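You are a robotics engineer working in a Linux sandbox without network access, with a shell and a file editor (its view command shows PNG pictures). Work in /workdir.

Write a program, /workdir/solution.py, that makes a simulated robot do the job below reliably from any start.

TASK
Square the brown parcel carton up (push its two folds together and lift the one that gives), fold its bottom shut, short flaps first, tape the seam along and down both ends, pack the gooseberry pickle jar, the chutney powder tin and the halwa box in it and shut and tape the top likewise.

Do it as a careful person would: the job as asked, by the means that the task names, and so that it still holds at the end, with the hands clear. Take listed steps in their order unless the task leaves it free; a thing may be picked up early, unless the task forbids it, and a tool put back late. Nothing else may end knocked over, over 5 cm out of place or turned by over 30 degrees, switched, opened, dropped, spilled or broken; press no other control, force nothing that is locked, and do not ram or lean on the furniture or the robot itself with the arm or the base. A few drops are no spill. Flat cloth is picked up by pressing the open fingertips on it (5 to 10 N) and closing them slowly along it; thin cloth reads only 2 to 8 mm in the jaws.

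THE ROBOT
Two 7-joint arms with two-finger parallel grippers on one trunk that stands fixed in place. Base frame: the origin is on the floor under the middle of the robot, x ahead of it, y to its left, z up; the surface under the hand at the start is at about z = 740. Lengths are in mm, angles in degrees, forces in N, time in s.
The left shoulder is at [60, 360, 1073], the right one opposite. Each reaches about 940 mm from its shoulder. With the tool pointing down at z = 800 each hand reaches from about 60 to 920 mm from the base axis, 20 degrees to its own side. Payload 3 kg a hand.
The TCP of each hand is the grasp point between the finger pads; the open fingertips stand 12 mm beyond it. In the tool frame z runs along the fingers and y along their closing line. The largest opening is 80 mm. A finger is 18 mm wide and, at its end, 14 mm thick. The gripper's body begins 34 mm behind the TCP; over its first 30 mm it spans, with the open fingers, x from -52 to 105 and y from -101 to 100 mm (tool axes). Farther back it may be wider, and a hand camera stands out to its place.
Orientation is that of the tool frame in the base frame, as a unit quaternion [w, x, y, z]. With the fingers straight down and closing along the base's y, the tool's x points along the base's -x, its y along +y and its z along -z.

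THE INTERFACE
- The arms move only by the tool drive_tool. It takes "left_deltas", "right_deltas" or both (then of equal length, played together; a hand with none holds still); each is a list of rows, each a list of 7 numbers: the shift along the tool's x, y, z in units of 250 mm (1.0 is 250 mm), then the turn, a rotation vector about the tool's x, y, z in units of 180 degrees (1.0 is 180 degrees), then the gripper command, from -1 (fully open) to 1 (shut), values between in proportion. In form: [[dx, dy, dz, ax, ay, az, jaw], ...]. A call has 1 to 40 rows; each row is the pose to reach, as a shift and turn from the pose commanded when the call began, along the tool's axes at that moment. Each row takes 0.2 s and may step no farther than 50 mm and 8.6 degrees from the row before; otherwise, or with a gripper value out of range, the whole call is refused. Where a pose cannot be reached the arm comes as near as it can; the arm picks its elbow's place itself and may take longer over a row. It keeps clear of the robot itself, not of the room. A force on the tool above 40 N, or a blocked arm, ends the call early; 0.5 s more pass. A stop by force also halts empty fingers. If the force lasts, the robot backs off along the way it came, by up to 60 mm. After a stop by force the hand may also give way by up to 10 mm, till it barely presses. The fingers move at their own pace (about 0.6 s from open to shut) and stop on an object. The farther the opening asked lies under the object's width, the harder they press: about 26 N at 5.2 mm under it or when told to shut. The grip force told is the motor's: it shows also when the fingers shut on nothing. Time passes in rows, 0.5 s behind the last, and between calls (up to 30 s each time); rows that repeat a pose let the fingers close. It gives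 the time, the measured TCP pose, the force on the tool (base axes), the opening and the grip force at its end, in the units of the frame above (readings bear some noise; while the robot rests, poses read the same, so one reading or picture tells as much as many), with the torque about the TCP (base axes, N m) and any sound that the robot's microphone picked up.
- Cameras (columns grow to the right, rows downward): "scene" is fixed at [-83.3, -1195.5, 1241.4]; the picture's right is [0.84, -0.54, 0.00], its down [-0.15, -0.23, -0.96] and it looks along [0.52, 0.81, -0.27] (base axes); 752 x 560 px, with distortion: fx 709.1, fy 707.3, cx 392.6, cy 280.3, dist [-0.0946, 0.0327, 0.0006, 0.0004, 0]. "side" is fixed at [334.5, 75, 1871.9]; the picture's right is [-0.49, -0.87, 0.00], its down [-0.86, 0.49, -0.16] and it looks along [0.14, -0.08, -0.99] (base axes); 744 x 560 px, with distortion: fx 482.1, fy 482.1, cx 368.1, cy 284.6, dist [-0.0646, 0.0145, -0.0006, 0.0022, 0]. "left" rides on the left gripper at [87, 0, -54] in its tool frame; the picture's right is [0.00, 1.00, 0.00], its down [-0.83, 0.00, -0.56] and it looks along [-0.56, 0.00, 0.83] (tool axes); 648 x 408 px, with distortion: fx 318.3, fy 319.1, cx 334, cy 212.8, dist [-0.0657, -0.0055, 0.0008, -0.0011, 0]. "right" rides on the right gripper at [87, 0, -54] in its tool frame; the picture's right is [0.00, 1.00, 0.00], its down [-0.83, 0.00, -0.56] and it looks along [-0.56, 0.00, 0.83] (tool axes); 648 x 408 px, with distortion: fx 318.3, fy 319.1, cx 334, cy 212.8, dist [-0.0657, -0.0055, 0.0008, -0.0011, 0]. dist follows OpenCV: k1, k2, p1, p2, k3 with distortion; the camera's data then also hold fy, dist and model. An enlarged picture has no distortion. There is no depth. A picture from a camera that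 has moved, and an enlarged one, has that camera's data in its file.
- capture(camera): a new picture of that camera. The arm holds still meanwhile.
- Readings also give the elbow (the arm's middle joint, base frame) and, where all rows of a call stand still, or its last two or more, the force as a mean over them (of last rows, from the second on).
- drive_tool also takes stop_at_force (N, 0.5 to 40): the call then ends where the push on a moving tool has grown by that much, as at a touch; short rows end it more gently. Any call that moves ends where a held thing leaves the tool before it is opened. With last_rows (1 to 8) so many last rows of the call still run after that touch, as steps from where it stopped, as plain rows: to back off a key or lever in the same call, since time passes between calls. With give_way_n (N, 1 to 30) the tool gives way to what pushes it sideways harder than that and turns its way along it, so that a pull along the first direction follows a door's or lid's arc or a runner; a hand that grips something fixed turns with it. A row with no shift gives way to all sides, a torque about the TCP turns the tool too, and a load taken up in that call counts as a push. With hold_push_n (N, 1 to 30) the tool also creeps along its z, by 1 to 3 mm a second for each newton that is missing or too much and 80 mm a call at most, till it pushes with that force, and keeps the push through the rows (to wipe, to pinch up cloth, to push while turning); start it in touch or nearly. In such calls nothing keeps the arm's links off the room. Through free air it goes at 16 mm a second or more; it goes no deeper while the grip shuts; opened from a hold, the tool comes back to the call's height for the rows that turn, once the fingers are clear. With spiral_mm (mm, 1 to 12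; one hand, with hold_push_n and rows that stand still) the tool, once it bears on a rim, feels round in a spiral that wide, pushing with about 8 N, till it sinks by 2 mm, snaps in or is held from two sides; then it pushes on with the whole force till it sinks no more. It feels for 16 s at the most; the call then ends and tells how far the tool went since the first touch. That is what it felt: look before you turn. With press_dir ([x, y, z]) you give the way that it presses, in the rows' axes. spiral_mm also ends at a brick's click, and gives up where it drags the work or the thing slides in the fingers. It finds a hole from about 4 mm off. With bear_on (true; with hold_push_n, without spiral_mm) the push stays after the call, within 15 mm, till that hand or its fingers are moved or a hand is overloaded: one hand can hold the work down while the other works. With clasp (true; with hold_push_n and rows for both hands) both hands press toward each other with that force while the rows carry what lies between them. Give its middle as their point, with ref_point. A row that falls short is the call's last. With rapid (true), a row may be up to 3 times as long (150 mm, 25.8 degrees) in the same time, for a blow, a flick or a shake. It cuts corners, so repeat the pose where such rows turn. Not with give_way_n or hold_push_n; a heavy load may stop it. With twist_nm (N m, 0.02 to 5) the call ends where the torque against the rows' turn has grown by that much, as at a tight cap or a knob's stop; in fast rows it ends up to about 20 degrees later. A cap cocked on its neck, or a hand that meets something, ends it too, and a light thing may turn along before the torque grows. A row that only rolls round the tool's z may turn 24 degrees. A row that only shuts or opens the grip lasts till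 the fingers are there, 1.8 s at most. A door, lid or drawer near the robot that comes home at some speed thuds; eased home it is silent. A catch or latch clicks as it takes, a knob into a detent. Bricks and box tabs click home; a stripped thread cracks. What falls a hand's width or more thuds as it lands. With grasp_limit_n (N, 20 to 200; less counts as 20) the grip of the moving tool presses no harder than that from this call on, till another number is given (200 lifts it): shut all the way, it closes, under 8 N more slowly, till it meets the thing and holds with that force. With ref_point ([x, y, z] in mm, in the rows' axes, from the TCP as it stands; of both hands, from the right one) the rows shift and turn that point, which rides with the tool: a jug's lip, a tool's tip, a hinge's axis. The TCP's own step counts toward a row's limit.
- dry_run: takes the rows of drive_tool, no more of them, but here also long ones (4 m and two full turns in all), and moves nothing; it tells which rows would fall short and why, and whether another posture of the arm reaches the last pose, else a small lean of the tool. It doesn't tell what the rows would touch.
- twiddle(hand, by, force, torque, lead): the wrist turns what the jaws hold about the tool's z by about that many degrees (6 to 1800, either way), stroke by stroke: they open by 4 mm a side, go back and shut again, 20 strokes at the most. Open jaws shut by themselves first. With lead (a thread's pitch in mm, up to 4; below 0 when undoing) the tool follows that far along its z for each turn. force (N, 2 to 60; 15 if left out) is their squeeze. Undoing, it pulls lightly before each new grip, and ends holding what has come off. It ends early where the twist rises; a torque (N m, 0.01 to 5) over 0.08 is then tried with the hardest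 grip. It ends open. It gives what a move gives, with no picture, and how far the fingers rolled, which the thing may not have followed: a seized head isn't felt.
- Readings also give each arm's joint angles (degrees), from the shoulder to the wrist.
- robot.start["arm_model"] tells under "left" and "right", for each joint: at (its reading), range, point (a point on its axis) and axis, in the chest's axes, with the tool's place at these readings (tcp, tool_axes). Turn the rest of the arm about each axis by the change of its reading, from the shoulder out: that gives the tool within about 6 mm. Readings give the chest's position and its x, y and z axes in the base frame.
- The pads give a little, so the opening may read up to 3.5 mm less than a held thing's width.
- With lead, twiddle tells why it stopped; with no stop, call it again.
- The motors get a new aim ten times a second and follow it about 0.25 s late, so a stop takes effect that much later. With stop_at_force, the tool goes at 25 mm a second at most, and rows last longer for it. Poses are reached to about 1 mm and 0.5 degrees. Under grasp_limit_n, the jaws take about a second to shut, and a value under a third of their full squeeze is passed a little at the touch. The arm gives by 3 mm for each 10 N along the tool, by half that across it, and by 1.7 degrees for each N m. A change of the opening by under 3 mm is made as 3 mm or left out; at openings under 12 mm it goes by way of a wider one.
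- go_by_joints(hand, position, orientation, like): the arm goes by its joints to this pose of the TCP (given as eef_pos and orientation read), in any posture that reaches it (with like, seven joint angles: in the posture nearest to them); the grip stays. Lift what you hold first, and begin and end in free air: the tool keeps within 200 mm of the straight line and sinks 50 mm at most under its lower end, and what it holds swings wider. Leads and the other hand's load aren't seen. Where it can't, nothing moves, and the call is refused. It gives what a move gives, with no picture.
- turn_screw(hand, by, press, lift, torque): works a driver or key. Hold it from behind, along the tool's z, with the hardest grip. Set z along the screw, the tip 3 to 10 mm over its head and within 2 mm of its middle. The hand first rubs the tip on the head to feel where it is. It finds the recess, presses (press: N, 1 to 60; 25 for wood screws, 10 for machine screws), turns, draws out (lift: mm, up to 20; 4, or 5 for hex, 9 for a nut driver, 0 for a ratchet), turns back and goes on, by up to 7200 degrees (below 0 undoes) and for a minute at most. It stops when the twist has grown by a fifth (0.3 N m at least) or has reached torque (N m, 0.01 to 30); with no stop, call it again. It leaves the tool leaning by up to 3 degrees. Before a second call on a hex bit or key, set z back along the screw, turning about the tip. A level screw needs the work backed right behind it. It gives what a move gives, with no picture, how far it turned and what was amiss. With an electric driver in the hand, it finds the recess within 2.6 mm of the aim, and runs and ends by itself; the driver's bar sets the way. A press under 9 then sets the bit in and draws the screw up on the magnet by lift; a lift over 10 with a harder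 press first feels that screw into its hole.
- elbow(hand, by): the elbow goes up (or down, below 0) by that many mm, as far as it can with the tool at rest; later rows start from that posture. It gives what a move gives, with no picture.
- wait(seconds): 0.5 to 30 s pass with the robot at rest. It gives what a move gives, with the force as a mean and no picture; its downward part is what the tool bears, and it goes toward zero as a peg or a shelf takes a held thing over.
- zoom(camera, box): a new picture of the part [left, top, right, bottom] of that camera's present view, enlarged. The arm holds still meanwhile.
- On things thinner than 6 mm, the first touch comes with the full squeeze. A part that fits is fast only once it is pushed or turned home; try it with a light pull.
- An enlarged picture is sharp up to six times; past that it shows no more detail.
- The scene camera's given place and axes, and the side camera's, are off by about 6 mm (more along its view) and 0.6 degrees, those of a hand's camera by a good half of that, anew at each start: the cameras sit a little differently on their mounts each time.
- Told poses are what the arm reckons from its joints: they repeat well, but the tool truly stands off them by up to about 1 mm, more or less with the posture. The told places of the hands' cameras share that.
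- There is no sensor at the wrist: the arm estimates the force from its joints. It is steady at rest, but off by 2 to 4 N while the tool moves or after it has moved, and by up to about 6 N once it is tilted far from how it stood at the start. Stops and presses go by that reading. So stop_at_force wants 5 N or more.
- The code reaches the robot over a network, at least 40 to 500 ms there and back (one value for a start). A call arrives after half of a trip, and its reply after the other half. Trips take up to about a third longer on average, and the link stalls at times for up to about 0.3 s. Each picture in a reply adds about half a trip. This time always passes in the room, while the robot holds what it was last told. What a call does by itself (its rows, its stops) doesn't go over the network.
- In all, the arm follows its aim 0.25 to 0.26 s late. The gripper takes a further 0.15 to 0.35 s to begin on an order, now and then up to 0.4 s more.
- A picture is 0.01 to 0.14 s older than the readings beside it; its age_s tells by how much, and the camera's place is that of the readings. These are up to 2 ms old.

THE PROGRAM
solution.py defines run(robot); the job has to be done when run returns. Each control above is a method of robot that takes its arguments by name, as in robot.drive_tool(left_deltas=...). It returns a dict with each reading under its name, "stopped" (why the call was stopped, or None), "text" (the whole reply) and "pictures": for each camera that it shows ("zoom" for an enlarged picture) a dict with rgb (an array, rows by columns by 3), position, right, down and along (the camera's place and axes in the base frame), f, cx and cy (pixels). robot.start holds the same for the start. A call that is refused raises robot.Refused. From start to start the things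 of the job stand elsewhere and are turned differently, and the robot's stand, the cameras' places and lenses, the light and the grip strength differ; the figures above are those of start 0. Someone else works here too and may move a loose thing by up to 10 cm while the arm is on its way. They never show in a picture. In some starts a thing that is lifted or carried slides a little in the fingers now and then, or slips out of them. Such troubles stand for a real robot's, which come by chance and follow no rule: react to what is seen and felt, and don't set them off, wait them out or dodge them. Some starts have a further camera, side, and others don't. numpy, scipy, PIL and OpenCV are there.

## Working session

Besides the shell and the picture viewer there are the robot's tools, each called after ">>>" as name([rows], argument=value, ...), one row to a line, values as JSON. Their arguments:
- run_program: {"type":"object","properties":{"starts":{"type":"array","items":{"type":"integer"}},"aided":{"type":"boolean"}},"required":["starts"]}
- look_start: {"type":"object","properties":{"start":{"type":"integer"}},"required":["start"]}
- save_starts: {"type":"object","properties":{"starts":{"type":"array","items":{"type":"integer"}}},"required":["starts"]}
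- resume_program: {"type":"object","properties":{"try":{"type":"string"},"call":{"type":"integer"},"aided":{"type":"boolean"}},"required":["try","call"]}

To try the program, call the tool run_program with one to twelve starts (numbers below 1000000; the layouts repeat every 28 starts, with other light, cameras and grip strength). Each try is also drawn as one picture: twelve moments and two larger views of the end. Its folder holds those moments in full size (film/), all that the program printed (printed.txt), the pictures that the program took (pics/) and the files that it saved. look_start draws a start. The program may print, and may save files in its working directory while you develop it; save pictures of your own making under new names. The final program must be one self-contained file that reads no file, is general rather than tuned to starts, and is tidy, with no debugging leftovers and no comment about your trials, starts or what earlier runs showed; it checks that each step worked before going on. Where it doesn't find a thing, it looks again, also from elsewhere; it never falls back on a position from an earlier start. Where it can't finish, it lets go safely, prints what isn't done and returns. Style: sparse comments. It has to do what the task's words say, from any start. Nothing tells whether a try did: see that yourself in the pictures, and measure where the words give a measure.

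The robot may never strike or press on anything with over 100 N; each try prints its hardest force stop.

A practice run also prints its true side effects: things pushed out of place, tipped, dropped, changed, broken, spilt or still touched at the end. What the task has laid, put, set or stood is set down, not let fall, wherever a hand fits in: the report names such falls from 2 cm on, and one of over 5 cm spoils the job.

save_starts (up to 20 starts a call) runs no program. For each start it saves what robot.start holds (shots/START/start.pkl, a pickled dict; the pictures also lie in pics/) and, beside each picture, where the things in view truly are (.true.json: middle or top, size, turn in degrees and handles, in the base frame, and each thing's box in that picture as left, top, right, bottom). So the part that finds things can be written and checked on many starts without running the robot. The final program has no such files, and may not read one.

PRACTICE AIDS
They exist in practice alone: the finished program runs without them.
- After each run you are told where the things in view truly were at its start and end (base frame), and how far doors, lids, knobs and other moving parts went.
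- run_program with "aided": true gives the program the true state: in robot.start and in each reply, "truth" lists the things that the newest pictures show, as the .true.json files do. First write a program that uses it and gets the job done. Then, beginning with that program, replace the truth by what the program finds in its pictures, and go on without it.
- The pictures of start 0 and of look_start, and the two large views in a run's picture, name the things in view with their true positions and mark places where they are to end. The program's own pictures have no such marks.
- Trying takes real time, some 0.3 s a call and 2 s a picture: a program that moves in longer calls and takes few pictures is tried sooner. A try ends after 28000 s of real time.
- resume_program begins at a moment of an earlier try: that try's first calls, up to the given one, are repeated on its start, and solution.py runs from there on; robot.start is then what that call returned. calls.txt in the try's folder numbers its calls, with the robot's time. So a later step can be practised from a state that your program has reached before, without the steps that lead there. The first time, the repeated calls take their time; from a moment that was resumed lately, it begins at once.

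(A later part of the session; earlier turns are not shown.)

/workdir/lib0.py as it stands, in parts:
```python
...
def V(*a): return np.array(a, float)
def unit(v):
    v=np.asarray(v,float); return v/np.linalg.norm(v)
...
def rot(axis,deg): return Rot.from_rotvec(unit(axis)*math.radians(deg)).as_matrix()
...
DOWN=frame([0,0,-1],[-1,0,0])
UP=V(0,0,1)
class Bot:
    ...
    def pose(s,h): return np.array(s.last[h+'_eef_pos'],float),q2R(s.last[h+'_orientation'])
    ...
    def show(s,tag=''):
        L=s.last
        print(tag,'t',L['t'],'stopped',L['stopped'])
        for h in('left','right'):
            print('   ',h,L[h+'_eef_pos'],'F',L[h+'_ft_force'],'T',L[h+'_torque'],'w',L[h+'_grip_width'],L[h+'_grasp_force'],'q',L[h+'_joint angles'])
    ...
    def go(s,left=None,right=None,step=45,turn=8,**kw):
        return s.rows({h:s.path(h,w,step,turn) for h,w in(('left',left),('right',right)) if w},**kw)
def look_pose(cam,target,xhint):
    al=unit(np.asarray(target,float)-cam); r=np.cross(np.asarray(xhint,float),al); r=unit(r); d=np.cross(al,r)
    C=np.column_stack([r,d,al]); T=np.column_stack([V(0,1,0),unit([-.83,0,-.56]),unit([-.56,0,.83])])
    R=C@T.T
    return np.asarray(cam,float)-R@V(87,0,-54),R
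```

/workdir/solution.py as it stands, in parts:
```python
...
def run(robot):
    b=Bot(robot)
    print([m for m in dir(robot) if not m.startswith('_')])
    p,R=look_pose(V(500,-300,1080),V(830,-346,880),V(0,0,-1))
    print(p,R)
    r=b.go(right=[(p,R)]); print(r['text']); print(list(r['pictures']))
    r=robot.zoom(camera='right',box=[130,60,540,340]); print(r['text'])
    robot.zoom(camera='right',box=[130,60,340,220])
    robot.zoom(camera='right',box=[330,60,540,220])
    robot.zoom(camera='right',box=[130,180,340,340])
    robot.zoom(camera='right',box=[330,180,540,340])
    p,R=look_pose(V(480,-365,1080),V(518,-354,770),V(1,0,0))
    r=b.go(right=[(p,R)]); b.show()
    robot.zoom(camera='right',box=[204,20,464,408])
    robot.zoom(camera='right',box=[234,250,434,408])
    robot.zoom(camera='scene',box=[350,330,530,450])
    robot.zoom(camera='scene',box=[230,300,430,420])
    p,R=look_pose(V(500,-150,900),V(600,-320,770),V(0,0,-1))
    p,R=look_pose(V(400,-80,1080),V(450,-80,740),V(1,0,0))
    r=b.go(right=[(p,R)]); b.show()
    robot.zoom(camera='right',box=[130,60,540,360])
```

>>> run_program(starts=[0], aided=true)

```text
start 0: the program ran to its end; ended at 15 s after 13 calls; force stops 0; side effects: none; picture: runs/003_start0/film.png
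truly, at the start (base frame, mm): brown parcel carton middle [439.0, -9.0, 742.0], turned -83.0 degrees; gooseberry pickle jar middle [520.0, 349.0, 782.0], turned -154.0 degrees; brown parcel carton inside top [394.0, -14.0, 813.0], turned -83.0 degrees; chutney powder tin middle [560.0, 269.0, 783.0], turned -154.0 degrees; halwa box middle [600.0, 188.0, 778.0], turned -154.0 degrees; brown parcel carton back top flap middle [542.0, -137.0, 751.0], turned to 0.0 degrees (shut 90.0, open 0.0); brown parcel carton right top flap middle [542.0, -167.0, 744.0], turned to -0.0 degrees (shut 90.0, open 0.0); brown parcel carton back wall middle [456.0, -147.0, 751.0], turned to 178.0 degrees (shut 90.0, open 0.0); brown parcel carton right wall middle [460.0, -178.0, 744.0], turned to 2.0 degrees (shut 90.0, open 0.0); food board middle [560.0, 269.0, 744.0], turned -154.0 degrees; blue tape gun middle [518.0, -354.0, 769.0], turned 17.0 degrees; brown parcel carton front top flap middle [524.0, 2.0, 742.0], turned to 0.0 degrees (shut 90.0, open 0.0); brown parcel carton left top flap middle [517.0, 32.0, 748.0], turned to 0.0 degrees (shut 90.0, open 0.0); brown parcel carton back bottom flap middle [371.0, -158.0, 751.0], turned to 0.0 degrees (shut 90.0, open 0.0); brown parcel carton right bottom flap middle [378.0, -188.0, 744.0], turned to -0.0 degrees (shut 90.0, open 0.0); carton leaflet middle [834.0, -346.0, 873.0], turned -101.0 degrees
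truly, at the end (base frame, mm): brown parcel carton middle [439.0, -9.0, 742.0], turned -83.0 degrees; gooseberry pickle jar middle [520.0, 349.0, 782.0], turned -154.0 degrees; brown parcel carton inside top [394.0, -14.0, 813.0], turned -83.0 degrees; chutney powder tin middle [560.0, 269.0, 783.0], turned -154.0 degrees; halwa box middle [600.0, 188.0, 778.0], turned -154.0 degrees; brown parcel carton back wall middle [456.0, -147.0, 751.0], turned to 178.0 degrees (shut 90.0, open 0.0); brown parcel carton back top flap middle [542.0, -137.0, 751.0], turned to 0.0 degrees (shut 90.0, open 0.0); brown parcel carton left wall middle [435.0, 21.0, 748.0], turned to 2.0 degrees (shut 90.0, open 0.0); brown parcel carton right wall middle [460.0, -178.0, 744.0], turned to 2.0 degrees (shut 90.0, open 0.0); brown parcel carton back bottom flap middle [371.0, -158.0, 751.0], turned to 0.0 degrees (shut 90.0, open 0.0); brown parcel carton front top flap middle [524.0, 2.0, 742.0], turned to 0.0 degrees (shut 90.0, open 0.0); brown parcel carton left top flap middle [517.0, 32.0, 748.0], turned to 0.0 degrees (shut 90.0, open 0.0); brown parcel carton right top flap middle [542.0, -167.0, 744.0], turned to -0.0 degrees (shut 90.0, open 0.0); brown parcel carton front bottom flap middle [353.0, -20.0, 742.0], turned to 0.0 degrees (shut 90.0, open 0.0); brown parcel carton left bottom flap middle [353.0, 11.0, 748.0], turned to 0.0 degrees (shut 90.0, open 0.0); brown parcel carton right bottom flap middle [378.0, -188.0, 744.0], turned to -0.0 degrees (shut 90.0, open 0.0)
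truly, parts that move: brown parcel carton back top flap turns from 90 (shut) to 0 (open) degrees: 0 at the start, 0 to 0 on the way, 0 at the end; brown parcel carton right top flap turns from 90 (shut) to 0 (open) degrees: -0 at the start, -0 to -0 on the way, -0 at the end; brown parcel carton back wall turns from 90 (shut) to 0 (open) degrees: 178 at the start, 178 to 178 on the way, 178 at the end; brown parcel carton right wall turns from 90 (shut) to 0 (open) degrees: 2 at the start, 2 to 2 on the way, 2 at the end; brown parcel carton front top flap turns from 90 (shut) to 0 (open) degrees: 0 at the start, 0 to 0 on the way, 0 at the end; brown parcel carton left top flap turns from 90 (shut) to 0 (open) degrees: 0 at the start, 0 to 0 on the way, 0 at the end; brown parcel carton back bottom flap turns from 90 (shut) to 0 (open) degrees: 0 at the start, 0 to 0 on the way, 0 at the end; brown parcel carton right bottom flap turns from 90 (shut) to 0 (open) degrees: -0 at the start, -0 to -0 on the way, -0 at the end
['Refused', 'start']
[ 558.  -308.1  996. ] [[-0.1 -0.1  1. ]
 [ 0.  -1.  -0.1]
 [ 1.   0.   0.1]]
t: 5.0
left_eef_pos: [418.5, 338.7, 989.6]
left_orientation: [0.0, -0.001, 1.0, 0.0]
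left_ft_force: [0.3, 1.1, -0.3]
left_torque: [-0.05, 0.13, -0.17]
left_grip_width: 79.9
left_grasp_force: 0.0
left_joint angles: [-0.4, -27.0, 4.0, 158.9, 2.4, 48.1, 1.7]
left_elbow: [-9.9, 354.2, 1392.1]
right_eef_pos: [557.6, -307.2, 996.4]
right_orientation: [0.05, 0.686, -0.046, 0.725]
right_ft_force: [-2.9, 1.2, -4.4]
right_torque: [-0.08, -0.85, 0.12]
right_grip_width: 79.9
right_grasp_force: 0.0
right_joint angles: [16.9, -2.7, -3.6, 159.6, -157.9, 71.7, -8.7]
right_elbow: [126.0, -345.1, 1393.0]
right joints allow a turn about the tool's z of: [120.0, -200.0]
chest position: [0.2, 0.3, 1072.9]
chest axes: [[1.0, 0.0, 0.0], [0.0, 1.0, -0.0001], [0.0, 0.0001, 1.0]]
[]
1.40 times; it has an f, cx and cy of its own
 t 11.3 stopped None
    left [418.4, 338.7, 989.7] F [-1.3, 1.2, 0.1] T [-0.23, 0.02, -0.15] w 79.9 0.1 q [-0.4, -27.0, 4.0, 158.9, 2.4, 48.1, 1.7]
    right [533.2, -361.6, 991.1] F [0.5, 0.6, 0.3] T [-0.21, 0.16, 0.14] w 79.9 0.1 q [5.4, 8.6, -6.3, 117.2, 2.0, 81.1, -2.5]
 t 14.6 stopped None
    left [418.5, 338.6, 989.7] F [0.3, 1.1, -0.9] T [-0.19, 0.29, -0.27] w 79.9 0.1 q [-0.4, -27.0, 4.0, 158.9, 2.4, 48.1, 1.7]
    right [454.9, -80.8, 994.2] F [1.0, 0.1, 0.4] T [-0.26, 0.16, 0.04] w 79.9 0.0 q [21.5, 7.1, 9.1, 119.4, 12.2, 76.3, 25.5]
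```

```bash
cd /workdir; ls -R runs/003_start0; cat runs/003_start0/calls.txt | cut -c1-250
```

```text
runs/003_start0:
calls.txt
film
film.png
pics
printed.txt
solution.py

runs/003_start0/film:
00_0s.png
01_0s.png
02_5s.png
03_5s.png
04_5s.png
05_5s.png
06_11s.png
07_11s.png
08_11s.png
09_11s.png
10_15s.png
11_15s.png

runs/003_start0/pics:
000_left.json
000_left.png
000_right.json
000_right.png
000_scene.json
000_scene.png
000_side.json
000_side.png
002_zoom.json
002_zoom.png
004_zoom.json
004_zoom.png
005_zoom.json
005_zoom.png
006_zoom.json
006_zoom.png
007_zoom.json
007_zoom.png
010_zoom.json
010_zoom.png
011_zoom.json
011_zoom.png
012_zoom.json
012_zoom.png
013_zoom.json
013_zoom.png
015_zoom.json
015_zoom.png
1 5.0 s drive_tool
2 5.1 s zoom
3 5.2 s zoom
4 5.3 s zoom
5 5.4 s zoom
6 5.6 s zoom
7 11.3 s drive_tool
8 11.4 s zoom
9 11.6 s zoom
10 11.7 s zoom
11 11.8 s zoom
12 14.6 s drive_tool
13 14.7 s zoom
```

View /workdir/runs/003_start0/pics/002_zoom.png

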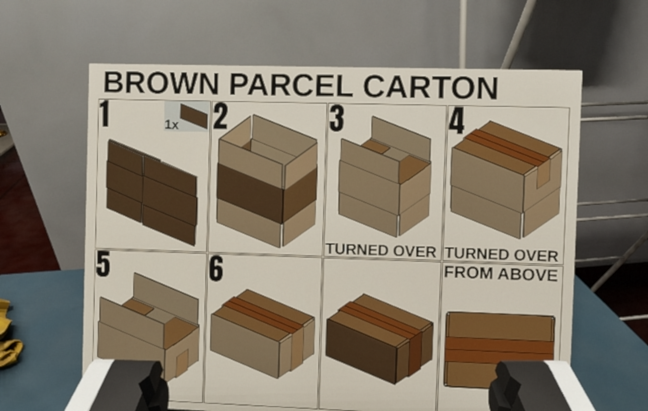

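View /workdir/runs/003_start0/pics/010_zoom.png

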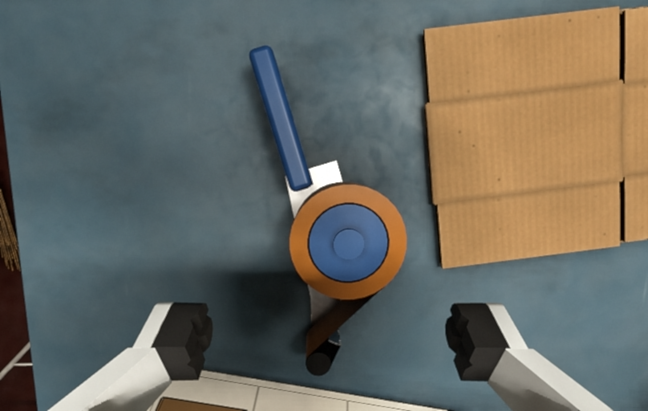

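View /workdir/runs/003_start0/pics/012_zoom.png

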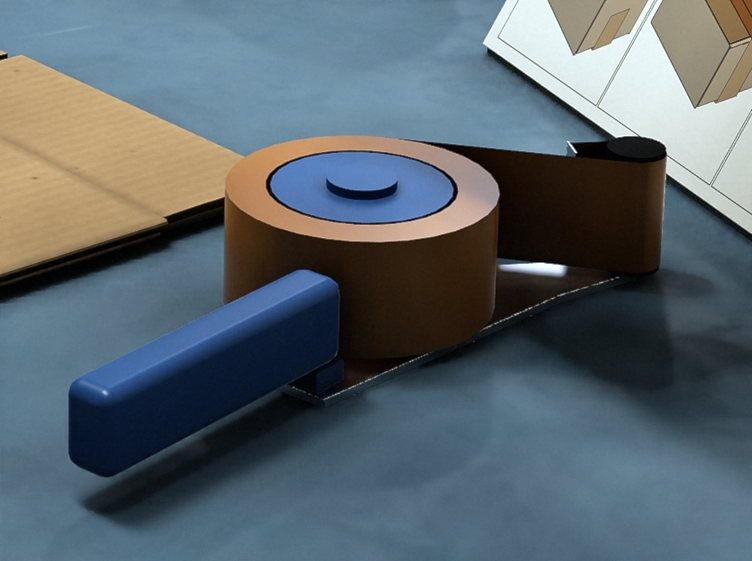

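View /workdir/runs/003_start0/pics/013_zoom.png

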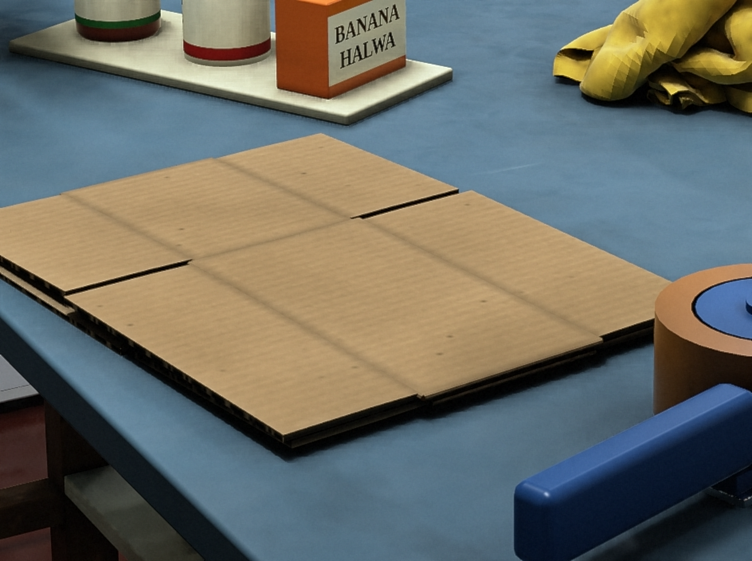

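View /workdir/runs/003_start0/pics/015_zoom.png

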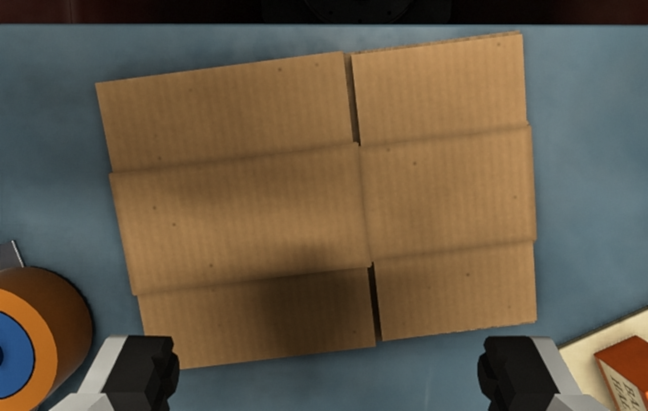

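```bash
cd /workdir; cat > mont.py <<'EOF'
import sys,cv2,numpy as np
# usage: mont.py out cols width files...
out,cols,w=sys.argv[1],int(sys.argv[2]),int(sys.argv[3])
ims=[]
for f in sys.argv[4:]:
    i=cv2.imread(f); i=cv2.resize(i,(w,int(i.shape[0]*w/i.shape[1])),interpolation=cv2.INTER_AREA)
    t='/'.join(f.split('/')[-1:]); cv2.putText(i,t,(3,14),0,.45,(0,0,0),3); cv2.putText(i,t,(3,14),0,.45,(255,255,255),1)
    ims.append(i)
rows=[]
for k in range(0,len(ims),cols):
    r=ims[k:k+cols]; H=max(i.shape[0] for i in r)
    r=[np.pad(i,((0,H-i.shape[0]),(0,0),(0,0))) for i in r]
    while len(r)<cols: r.append(np.zeros_like(r[0]))
    rows.append(np.hstack(r))
cv2.imwrite('view/'+out+'.png',np.vstack(rows))
EOF
python3 mont.py a 2 648 runs/003_start0/pics/00{4,5,6}_zoom.png runs/003_start0/pics/011_zoom.png
```

```text
(no output)
```

View /workdir/view/a.png

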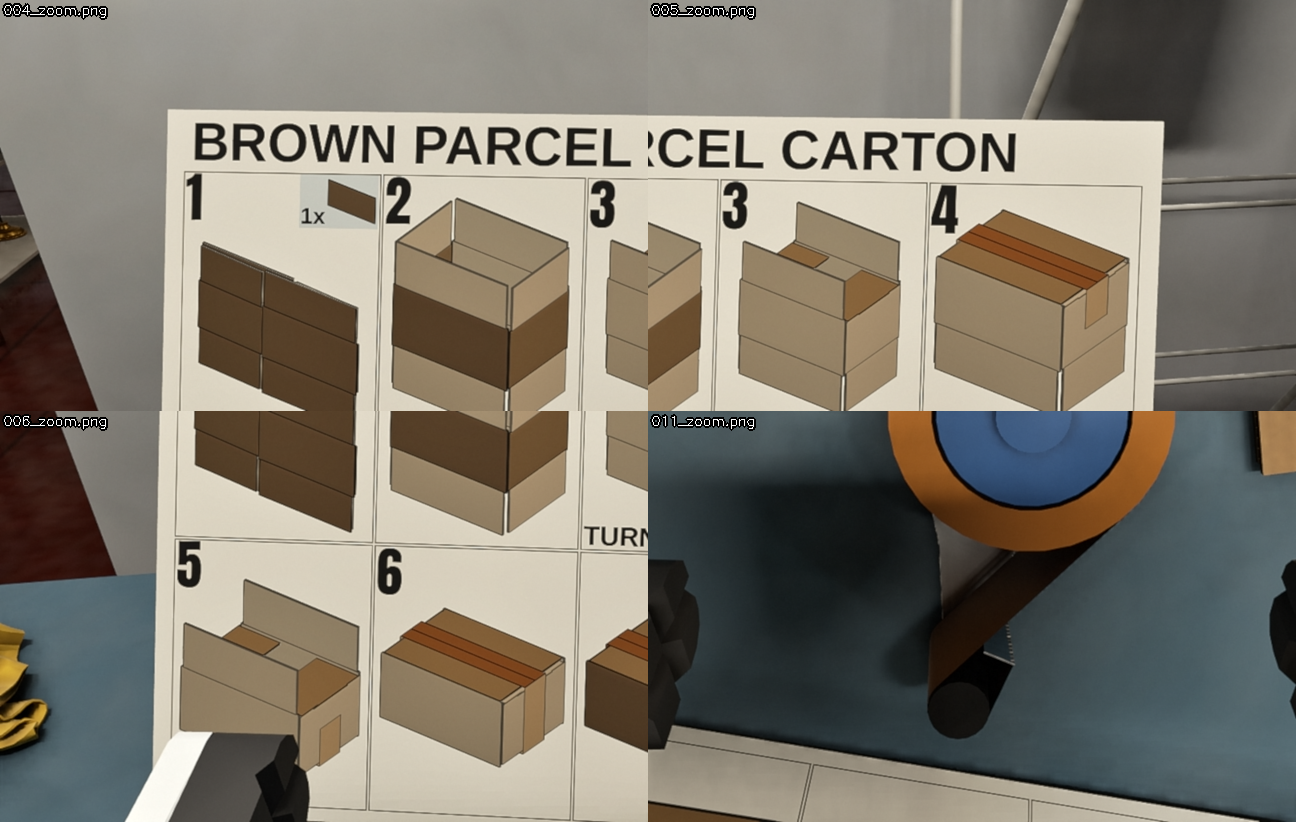

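```bash
cd /workdir; cat >> lib0.py <<'EOF'
def proj(pic,P):
    P=np.asarray(P,float)-pic['position']; z=P@pic['along']; x=P@pic['right']/z; y=P@pic['down']/z
    d=pic.get('dist')
    if d is not None:
        r2=x*x+y*y; k=1+d[0]*r2+d[1]*r2*r2
        x,y=x*k+2*d[2]*x*y+d[3]*(r2+2*x*x),y*k+d[2]*(r2+2*y*y)+2*d[3]*x*y
    return np.stack([pic['cx']+pic['f']*x,pic['cy']+pic.get('fy',pic['f'])*y],-1)
def campic(b,cam):
    pic=dict(b.r.start['pictures'][cam])
    if cam in('left','right'):
        p,R=b.pose(cam); pic.update(position=p+R@V(87,0,-54),right=R@V(0,1,0),down=R@unit([-.83,0,-.56]),along=R@unit([-.56,0,.83]))
    return pic
def zoom_at(b,cam,P,half):
    pic=campic(b,cam); u,v=proj(pic,P); H,W=pic['rgb'].shape[:2]
    hy=half*pic['f']/((np.asarray(P)-pic['position'])@pic['along']); hx=hy*W/H
    hx,hy=min(hx,W/2),min(hy,H/2)
    u=np.clip(u,hx,W-hx); v=np.clip(v,hy,H-hy)
    b.last=b.r.zoom(camera=cam,box=[int(u-hx),int(v-hy),int(u+hx),int(v+hy)]) if 0 else b.last
    return b.r.zoom(camera=cam,box=[int(u-hx),int(v-hy),int(u+hx),int(v+hy)])
def truth(r):
    t=r['truth']
    return {x['name'].replace('brown parcel ',''):x for x in t}
EOF
cat > exp1.py <<'EOF'
def run(robot):
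    b=Bot(robot)
    print(type(robot.start['truth']))
    T=truth(robot.start)
    N=V(665,-335,768)
    for cam,xh in [(V(665,-335,950),V(1,0,0)),(V(560,-365,980),V(1,0,0)),(V(440,-400,980),V(1,0,0)),(V(630,-190,880),V(0,-1,0)),(V(600,-480,880),V(0,1,0))]:
        tg=N if cam[0]>590 else V(cam[0],cam[1],740)
        p,R=look_pose(cam,tg,xh); 
        b.go(right=[(V(*b.cmd['right'][0][:2],1000),None),(V(p[0],p[1],1000),R),(p,R)]); b.show()
        r=zoom_at(b,'right',tg,45 if cam[0]>590 else 100)
    b.go(right=[(V(500,-400,1000),None),(V(500,-150,1000),DOWN)],left=[(V(500,80,1000),DOWN,40)])
    b.go(right=[(V(500,-100,960),DOWN,40)],left=[(V(500,150,1050),None),look_pose(V(500,150,1000),V(500,-100,1000),V(0,0,-1))]); b.show()
    robot.capture(camera='left')
    b.go(right=[(V(500,-100,960),rot(UP,90)@DOWN)]); b.show()
    robot.capture(camera='left')
    zoom_at(b,'left',V(500,-100,975),40)
EOF
cat lib0.py exp1.py > solution.py
```

```text
(no output)
```

>>> run_program(starts=[0], aided=true)

```text
start 0: the program ran to its end; ended at 35 s after 16 calls; force stops 0; side effects: none; picture: runs/004_start0/film.png
truly, at the start (base frame, mm): brown parcel carton middle [439.0, -9.0, 742.0], turned -83.0 degrees; gooseberry pickle jar middle [520.0, 349.0, 782.0], turned -154.0 degrees; brown parcel carton inside top [394.0, -14.0, 813.0], turned -83.0 degrees; chutney powder tin middle [560.0, 269.0, 783.0], turned -154.0 degrees; halwa box middle [600.0, 188.0, 778.0], turned -154.0 degrees; brown parcel carton back top flap middle [542.0, -137.0, 751.0], turned to 0.0 degrees (shut 90.0, open 0.0); brown parcel carton right top flap middle [542.0, -167.0, 744.0], turned to -0.0 degrees (shut 90.0, open 0.0); brown parcel carton back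 wall middle [456.0, -147.0, 751.0], turned to 178.0 degrees (shut 90.0, open 0.0); brown parcel carton right wall middle [460.0, -178.0, 744.0], turned to 2.0 degrees (shut 90.0, open 0.0); food board middle [560.0, 269.0, 744.0], turned -154.0 degrees; blue tape gun middle [518.0, -354.0, 769.0], turned 17.0 degrees; brown parcel carton front top flap middle [524.0, 2.0, 742.0], turned to 0.0 degrees (shut 90.0, open 0.0); brown parcel carton left top flap middle [517.0, 32.0, 748.0], turned to 0.0 degrees (shut 90.0, open 0.0); brown parcel carton back bottom flap middle [371.0, -158.0, 751.0], turned to 0.0 degrees (shut 90.0, open 0.0); brown parcel carton right bottom flap middle [378.0, -188.0, 744.0], turned to -0.0 degrees (shut 90.0, open 0.0); carton leaflet middle [834.0, -346.0, 873.0], turned -101.0 degrees
truly, at the end (base frame, mm): gooseberry pickle jar middle [520.0, 349.0, 782.0], turned -154.0 degrees; brown parcel carton inside top [394.0, -14.0, 813.0], turned -83.0 degrees; chutney powder tin middle [560.0, 268.0, 783.0], turned -153.0 degrees; halwa box middle [600.0, 188.0, 778.0], turned -154.0 degrees; brown parcel carton back top flap middle [542.0, -137.0, 751.0], turned to 0.0 degrees (shut 90.0, open 0.0); brown parcel carton back wall middle [456.0, -147.0, 751.0], turned to 178.0 degrees (shut 90.0, open 0.0); brown parcel carton right top flap middle [542.0, -167.0, 744.0], turned to -0.0 degrees (shut 90.0, open 0.0); brown parcel carton right wall middle [460.0, -178.0, 744.0], turned to 2.0 degrees (shut 90.0, open 0.0); brown parcel carton left top flap middle [517.0, 32.0, 748.0], turned to 0.0 degrees (shut 90.0, open 0.0); brown parcel carton front top flap middle [524.0, 2.0, 742.0], turned to 0.0 degrees (shut 90.0, open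 0.0); brown parcel carton left wall middle [435.0, 21.0, 748.0], turned to 2.0 degrees (shut 90.0, open 0.0); brown parcel carton back bottom flap middle [371.0, -158.0, 751.0], turned to 0.0 degrees (shut 90.0, open 0.0); brown parcel carton right bottom flap middle [378.0, -188.0, 744.0], turned to -0.0 degrees (shut 90.0, open 0.0); brown parcel carton front bottom flap middle [353.0, -20.0, 742.0], turned to 0.0 degrees (shut 90.0, open 0.0); brown parcel carton left bottom flap middle [353.0, 11.0, 748.0], turned to 0.0 degrees (shut 90.0, open 0.0); blue tape gun middle [518.0, -354.0, 769.0], turned 17.0 degrees
truly, parts that move: brown parcel carton back top flap turns from 90 (shut) to 0 (open) degrees: 0 at the start, 0 to 0 on the way, 0 at the end; brown parcel carton right top flap turns from 90 (shut) to 0 (open) degrees: -0 at the start, -0 to -0 on the way, -0 at the end; brown parcel carton back wall turns from 90 (shut) to 0 (open) degrees: 178 at the start, 178 to 178 on the way, 178 at the end; brown parcel carton right wall turns from 90 (shut) to 0 (open) degrees: 2 at the start, 2 to 2 on the way, 2 at the end; brown parcel carton front top flap turns from 90 (shut) to 0 (open) degrees: 0 at the start, 0 to 0 on the way, 0 at the end; brown parcel carton left top flap turns from 90 (shut) to 0 (open) degrees: 0 at the start, 0 to 0 on the way, 0 at the end; brown parcel carton back bottom flap turns from 90 (shut) to 0 (open) degrees: 0 at the start, 0 to 0 on the way, 0 at the end; brown parcel carton right bottom flap turns from 90 (shut) to 0 (open) degrees: -0 at the start, -0 to -0 on the way, -0 at the end
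<class 'list'>
 t 2.7 stopped None
    left [418.2, 338.7, 989.7] F [-1.0, 0.6, -0.1] T [-0.03, 0.12, -0.25] w 79.9 0.0 q [-0.4, -27.0, 4.0, 158.9, 2.4, 48.1, 1.7]
    right [706.3, -334.8, 857.6] F [-0.7, 0.1, 0.9] T [-0.21, -0.09, 0.02] w 79.9 0.0 q [2.5, 56.9, -1.1, 59.7, 1.8, 97.5, 1.2]
 t 5.5 stopped None
    left [418.3, 338.8, 989.7] F [-0.9, -0.2, -0.2] T [0.12, 0.02, -0.04] w 79.9 0.1 q [-0.4, -27.0, 4.0, 158.9, 2.4, 48.1, 1.7]
    right [601.4, -365.5, 887.0] F [0.6, -1.1, 0.5] T [-0.1, 0.05, -0.05] w 79.9 0.1 q [1.1, 32.6, -1.9, 98.0, 0.6, 83.6, -1.0]
 t 8.0 stopped None
    left [418.4, 339.1, 989.8] F [0.6, 2.4, 1.4] T [-0.16, 0.07, -0.14] w 79.9 0.0 q [-0.4, -27.0, 4.0, 158.9, 2.4, 48.1, 1.6]
    right [481.6, -399.9, 887.3] F [0.2, -0.7, 0.0] T [-0.17, 0.08, 0.03] w 79.9 0.0 q [-0.9, 15.3, -3.5, 126.1, -1.8, 72.7, -3.6]
 t 14.4 stopped None
    left [418.5, 338.7, 989.7] F [0.1, 1.0, -0.7] T [-0.04, 0.25, -0.23] w 79.9 0.0 q [-0.4, -27.0, 4.0, 158.9, 2.4, 48.1, 1.7]
    right [638.0, -289.2, 855.0] F [0.5, 0.5, -0.8] T [-0.07, -0.03, 0.15] w 79.9 0.0 q [81.1, 60.1, -67.6, 124.1, 63.9, 33.2, 67.9]
 t 21.9 stopped None
    left [418.6, 338.9, 989.7] F [-0.1, 1.5, 0.6] T [-0.16, 0.12, -0.18] w 79.9 0.1 q [-0.4, -27.0, 4.0, 158.9, 2.4, 48.1, 1.6]
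    right [614.7, -382.5, 852.9] F [-2.1, -0.2, -2.1] T [0.12, -0.46, 0.05] w 79.9 0.1 q [55.7, 34.6, -57.3, 132.0, 104.7, 37.4, -177.0]
 t 32.0 stopped stopped in row 20 (left hand): the arm was blocked (hand on something outside); the commanded pose is now the measured one
    left [498.5, 65.6, 978.5] F [0.8, -0.1, -3.7] T [-0.18, 0.24, -0.22] w 40.0 0.1 q [-8.4, 33.7, 17.8, 128.6, 94.9, 105.8, 12.0]
    right [499.3, -100.2, 959.8] F [0.5, -0.7, -0.6] T [0.01, 0.13, -0.01] w 40.0 0.0 q [-8.1, 3.2, 38.7, 133.4, -3.0, 44.3, 32.9]
 t 35.2 stopped None
    left [498.5, 65.7, 978.3] F [0.8, -0.2, -3.9] T [-0.18, 0.23, -0.22] w 40.0 0.2 q [-8.4, 33.8, 17.8, 128.5, 94.8, 105.9, 12.0]
    right [499.6, -100.1, 959.6] F [0.6, -0.1, -1.0] T [-0.03, 0.01, 0.09] w 40.0 0.1 q [-9.8, 3.4, 40.5, 133.3, -3.2, 44.3, -57.2]
```

```bash
cd /workdir; ls runs/004_start0/pics/*.png; python3 mont.py a 3 648 $(ls runs/004_start0/pics/*.png | grep -v 000_) runs/004_start0/film/11*
```

```text
runs/004_start0/pics/000_left.png
runs/004_start0/pics/000_right.png
runs/004_start0/pics/000_scene.png
runs/004_start0/pics/000_side.png
runs/004_start0/pics/002_zoom.png
runs/004_start0/pics/005_zoom.png
runs/004_start0/pics/007_zoom.png
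runs/004_start0/pics/010_zoom.png
runs/004_start0/pics/013_zoom.png
runs/004_start0/pics/017_left.png
runs/004_start0/pics/019_left.png
runs/004_start0/pics/020_zoom.png
```

View /workdir/view/a.png

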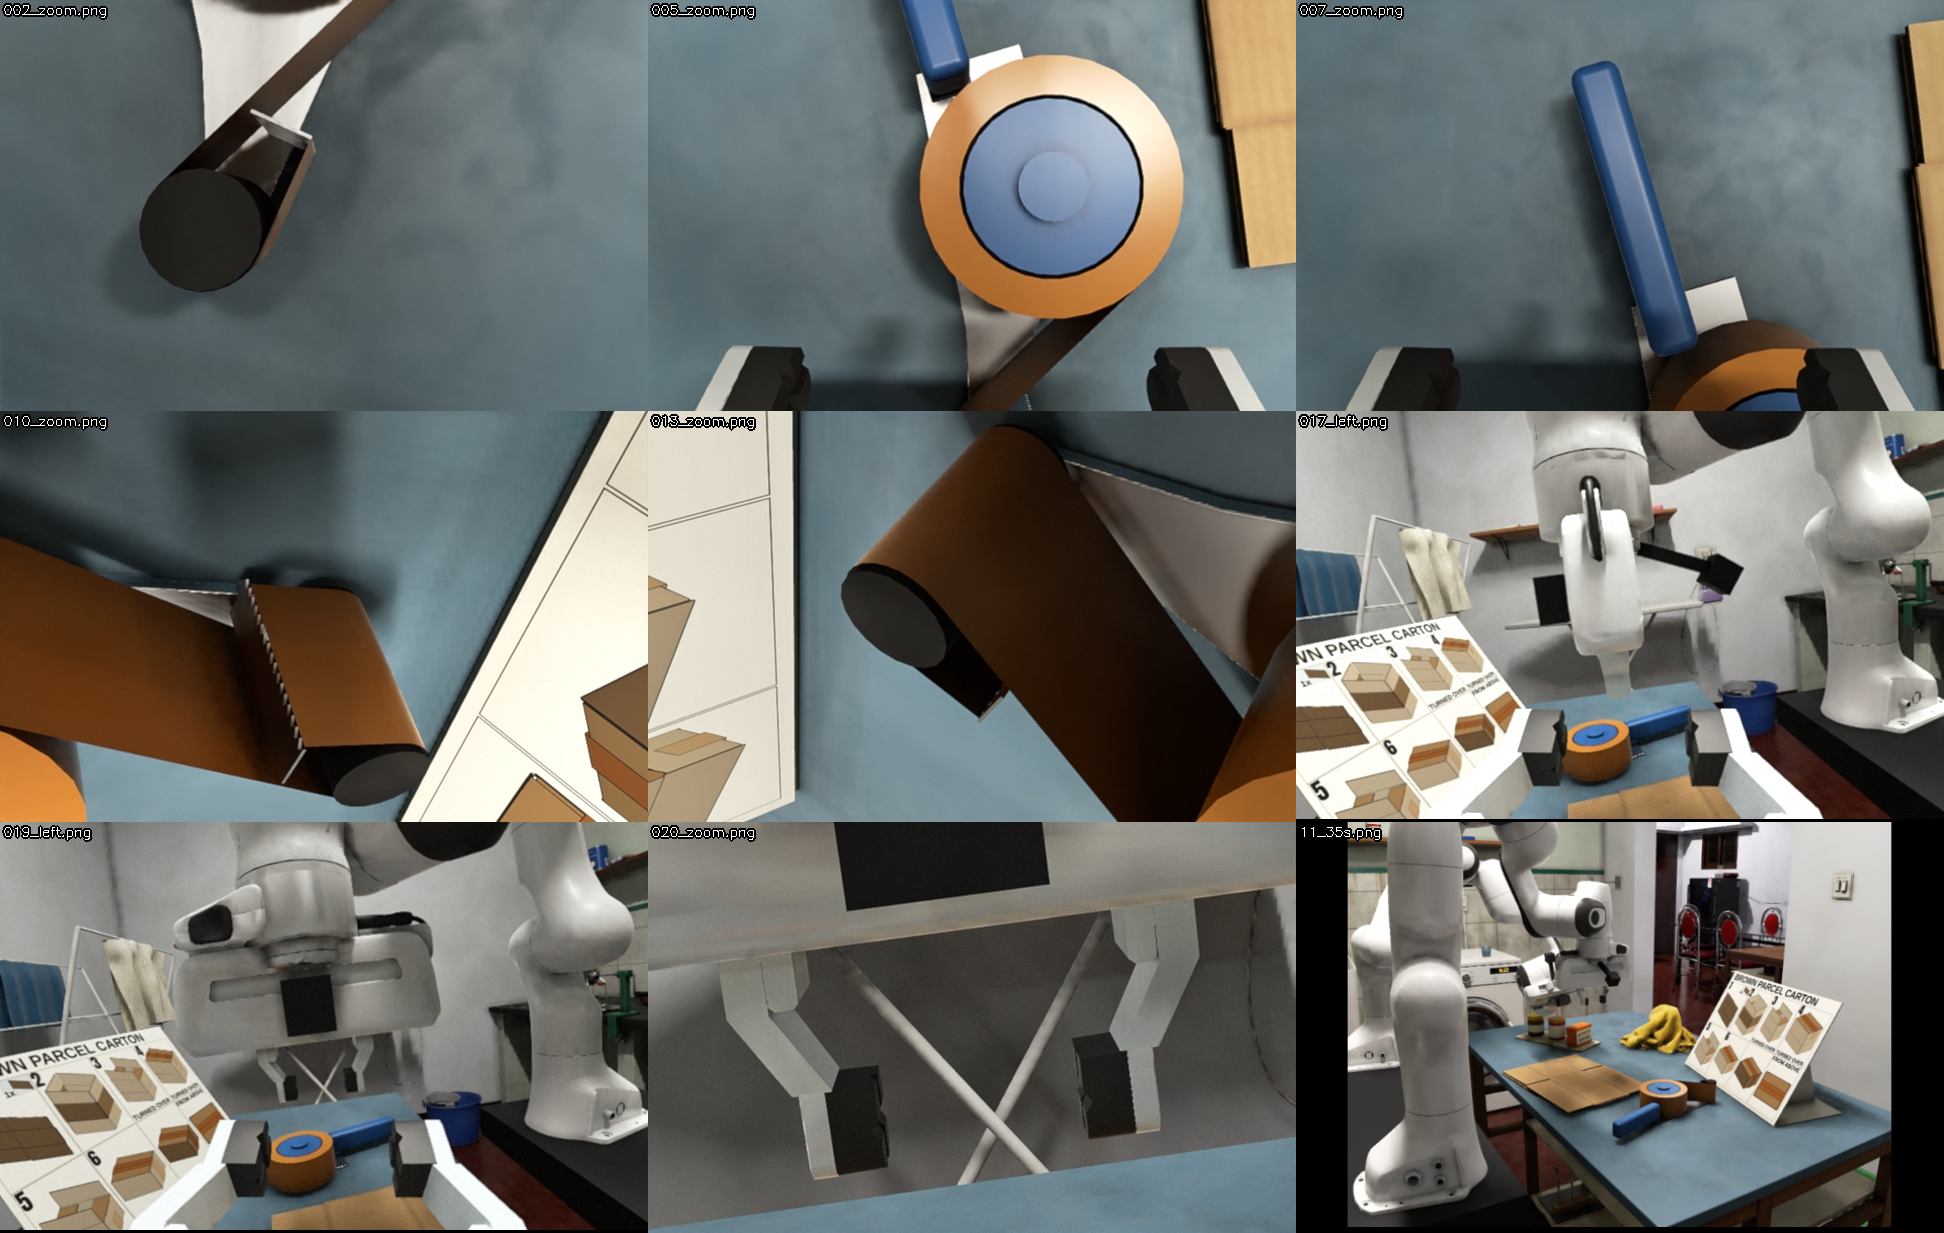

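```bash
cd /workdir; cat > off.py <<'EOF'
import json,cv2,numpy as np
exec(open('/workdir/lib0.py').read())
def load(f):
    d=json.load(open(f.replace('.png','.json')))
    for k in('position','right','down','along','dist'):
        if k in d: d[k]=np.array(d[k],float)
    d['rgb']=cv2.imread(f)[...,::-1].copy(); return d
def ray(pic,u,v):
    x=(u-pic['cx'])/pic['f']; y=(v-pic['cy'])/pic.get('fy',pic['f'])
    if pic.get('dist') is not None:
        x,y=cv2.undistortPoints(np.array([[[x,y]]],float),np.eye(3),pic['dist'])[0,0]
    return unit(pic['along']+x*pic['right']+y*pic['down'])
def onz(pic,u,v,z):
    d=ray(pic,u,v); return pic['position']+d*(z-pic['position'][2])/d[2]
def tri(obs):
    A=np.zeros((3,3)); b=np.zeros(3)
    for pic,u,v in obs:
        d=ray(pic,u,v); M=np.eye(3)-np.outer(d,d); A+=M; b+=M@pic['position']
    return np.linalg.solve(A,b)
EOF
python3 - <<'EOF'
exec(open('/workdir/off.py').read())
D='runs/004_start0/pics/'
a,b,c,d,e=[load(D+f'{i:03d}_zoom.png') for i in(2,5,7,10,13)]
print(a.keys())
f=load('runs/003_start0/pics/010_zoom.png'); g=load('runs/003_start0/pics/011_zoom.png')
C=V(518,-354,0); Rg=rot(UP,17)
def L(p): return Rg.T@(p-C)
rc=tri([(a,201,229),(d,380,774-411),(e,895-648,616-411)]); print('roller',rc,L(rc))
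print('roller r',np.linalg.norm(onz(a,140,229,rc[2])-onz(a,262,229,rc[2]))/2)
bt=tri([(a,313,138),(d,302,742-411)]); print('blade tip',bt,L(bt))
print('blade base',L(onz(a,252,113,rc[2])), 'tail',L(onz(a,262,268,rc[2])),L(onz(a,314,148,rc[2])))
hub=tri([(b,1053-648,186),(f,348,244)]); print('hub',hub,L(hub))
for z in(792,795):
  print('roll',z,L(onz(b,1052-648,187,z)),np.linalg.norm(onz(b,920-648,187,z)-onz(b,1184-648,187,z))/2,np.linalg.norm(onz(b,963-648,187,z)-onz(b,1141-648,187,z))/2)
h1=tri([(c,1595-1296,62),(f,261,46)]); print('handle end',h1,L(h1))
for z in (786,):
  for u,v in[(1571,70),(1617,61),(1654,355),(1697,343)]: print(L(onz(c,u-1296,v,z)))
for u,v in[(1633,308),(1734,278)]: print('plate',L(onz(c,u-1296,v,742)))
for u,v in[(205,130),(195,0),(330,65)]: print('plate',L(onz(a,u,v,742)))
EOF
```

```text
dict_keys(['position', 'right', 'down', 'along', 'f', 'cx', 'cy', 'age_s', 'rgb'])
roller [ 668.8 -358.6  794.6] [142.8 -48.5 794.6]
roller r 11.538098109437758
blade tip [ 652.5 -337.1  795.4] [133.6 -23.2 795.4]
blade base [126.4 -32.9 794.6] tail [155.  -39.6 794.6] [136.1 -23.6 794.6]
hub [ 552.8 -332.9  795. ] [ 39.5  10.  795. ]
roll 792 [ 39.8  10.1 792. ] 52.78838091958242 35.59216536724653
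roll 795 [ 39.8   9.6 795. ] 51.94241327664038 35.02177810174578
handle end [ 375.5 -411.6  765.2] [-153.1  -13.5  765.2]
[-146.6  -24.6  786. ]
[-144.6   -5.3  786. ]
[-24.  -25.9 786. ]
[-23.6  -7.5 786. ]
plate [-35.5 -30.3 742. ]
plate [-35.2  23.1 742. ]
plate [120.2 -48.5 742. ]
plate [ 88.  -41.3 742. ]
plate [113.7 -13.4 742. ]
```

```bash
cd /workdir; cat > lay.py <<'EOF'
exec(open('/workdir/off.py').read())
import pickle,glob
def alltruth(s):
    T={}
    for f in glob.glob(f'/workdir/shots/{s}/pics/*.true.json'):
        d=json.load(open(f)); L=[v for v in d.values() if isinstance(v,list)][0]
        T.update({x['name'].replace('brown parcel ',''):x for x in L})
    return T
def ortho(pic,z,x0=150,x1=1150,y0=-850,y1=600,res=3):
    X,Y=np.meshgrid(np.arange(x1,x0,-res),np.arange(y1,y0,-res),indexing='ij')
    uv=proj(pic,np.stack([X,Y,np.full(X.shape,z)],-1)).astype(np.float32)
    return cv2.remap(pic['rgb'],uv[...,0],uv[...,1],cv2.INTER_LINEAR)
if __name__=='__main__':
    ims=[]
    for s in range(28):
        st=pickle.load(open(f'shots/{s}/start.pkl','rb')); T=alltruth(s)
        pic=min((st['pictures'][c] for c in('scene','side')),key=lambda p:p['along'][2])
        im=ortho(pic,742,res=3.7)[...,::-1].copy()
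        def px(p): return (int((600-p[1])/3.7),int((1150-p[0])/3.7))
        def box(c,yaw,a0,a1,b0,b1,col):
            R=rot(UP,yaw); cv2.polylines(im,[np.array([px(V(*c)+R@V(a,b,0)) for a,b in[(a0,b0),(a1,b0),(a1,b1),(a0,b1)]])],True,col,1)
        yaw=T['carton inside']['yaw']; c=V(*T['carton inside']['top'])+rot(UP,yaw)@V(0,45,0)
        box(c,yaw,-100,240,-120,120,(0,0,255))
        for n in('blue tape gun','food board','carton leaflet'):
            if n in T: x=T[n]; box(x['centre'],x['yaw'],-x['size'][0]/2,x['size'][0]/2,-x['size'][1]/2,x['size'][1]/2,(0,255,0))
        cv2.circle(im,px((500,0)),3,(255,255,255),-1)
        cv2.putText(im,str(s),(5,20),0,.7,(255,255,255),2); ims.append(im)
    while len(ims)%5: ims.append(ims[0]*0)
    cv2.imwrite('view/a.png',np.vstack([np.hstack(ims[i:i+5]) for i in range(0,len(ims),5)]))
EOF
python3 lay.py
```

```text
(no output)
```

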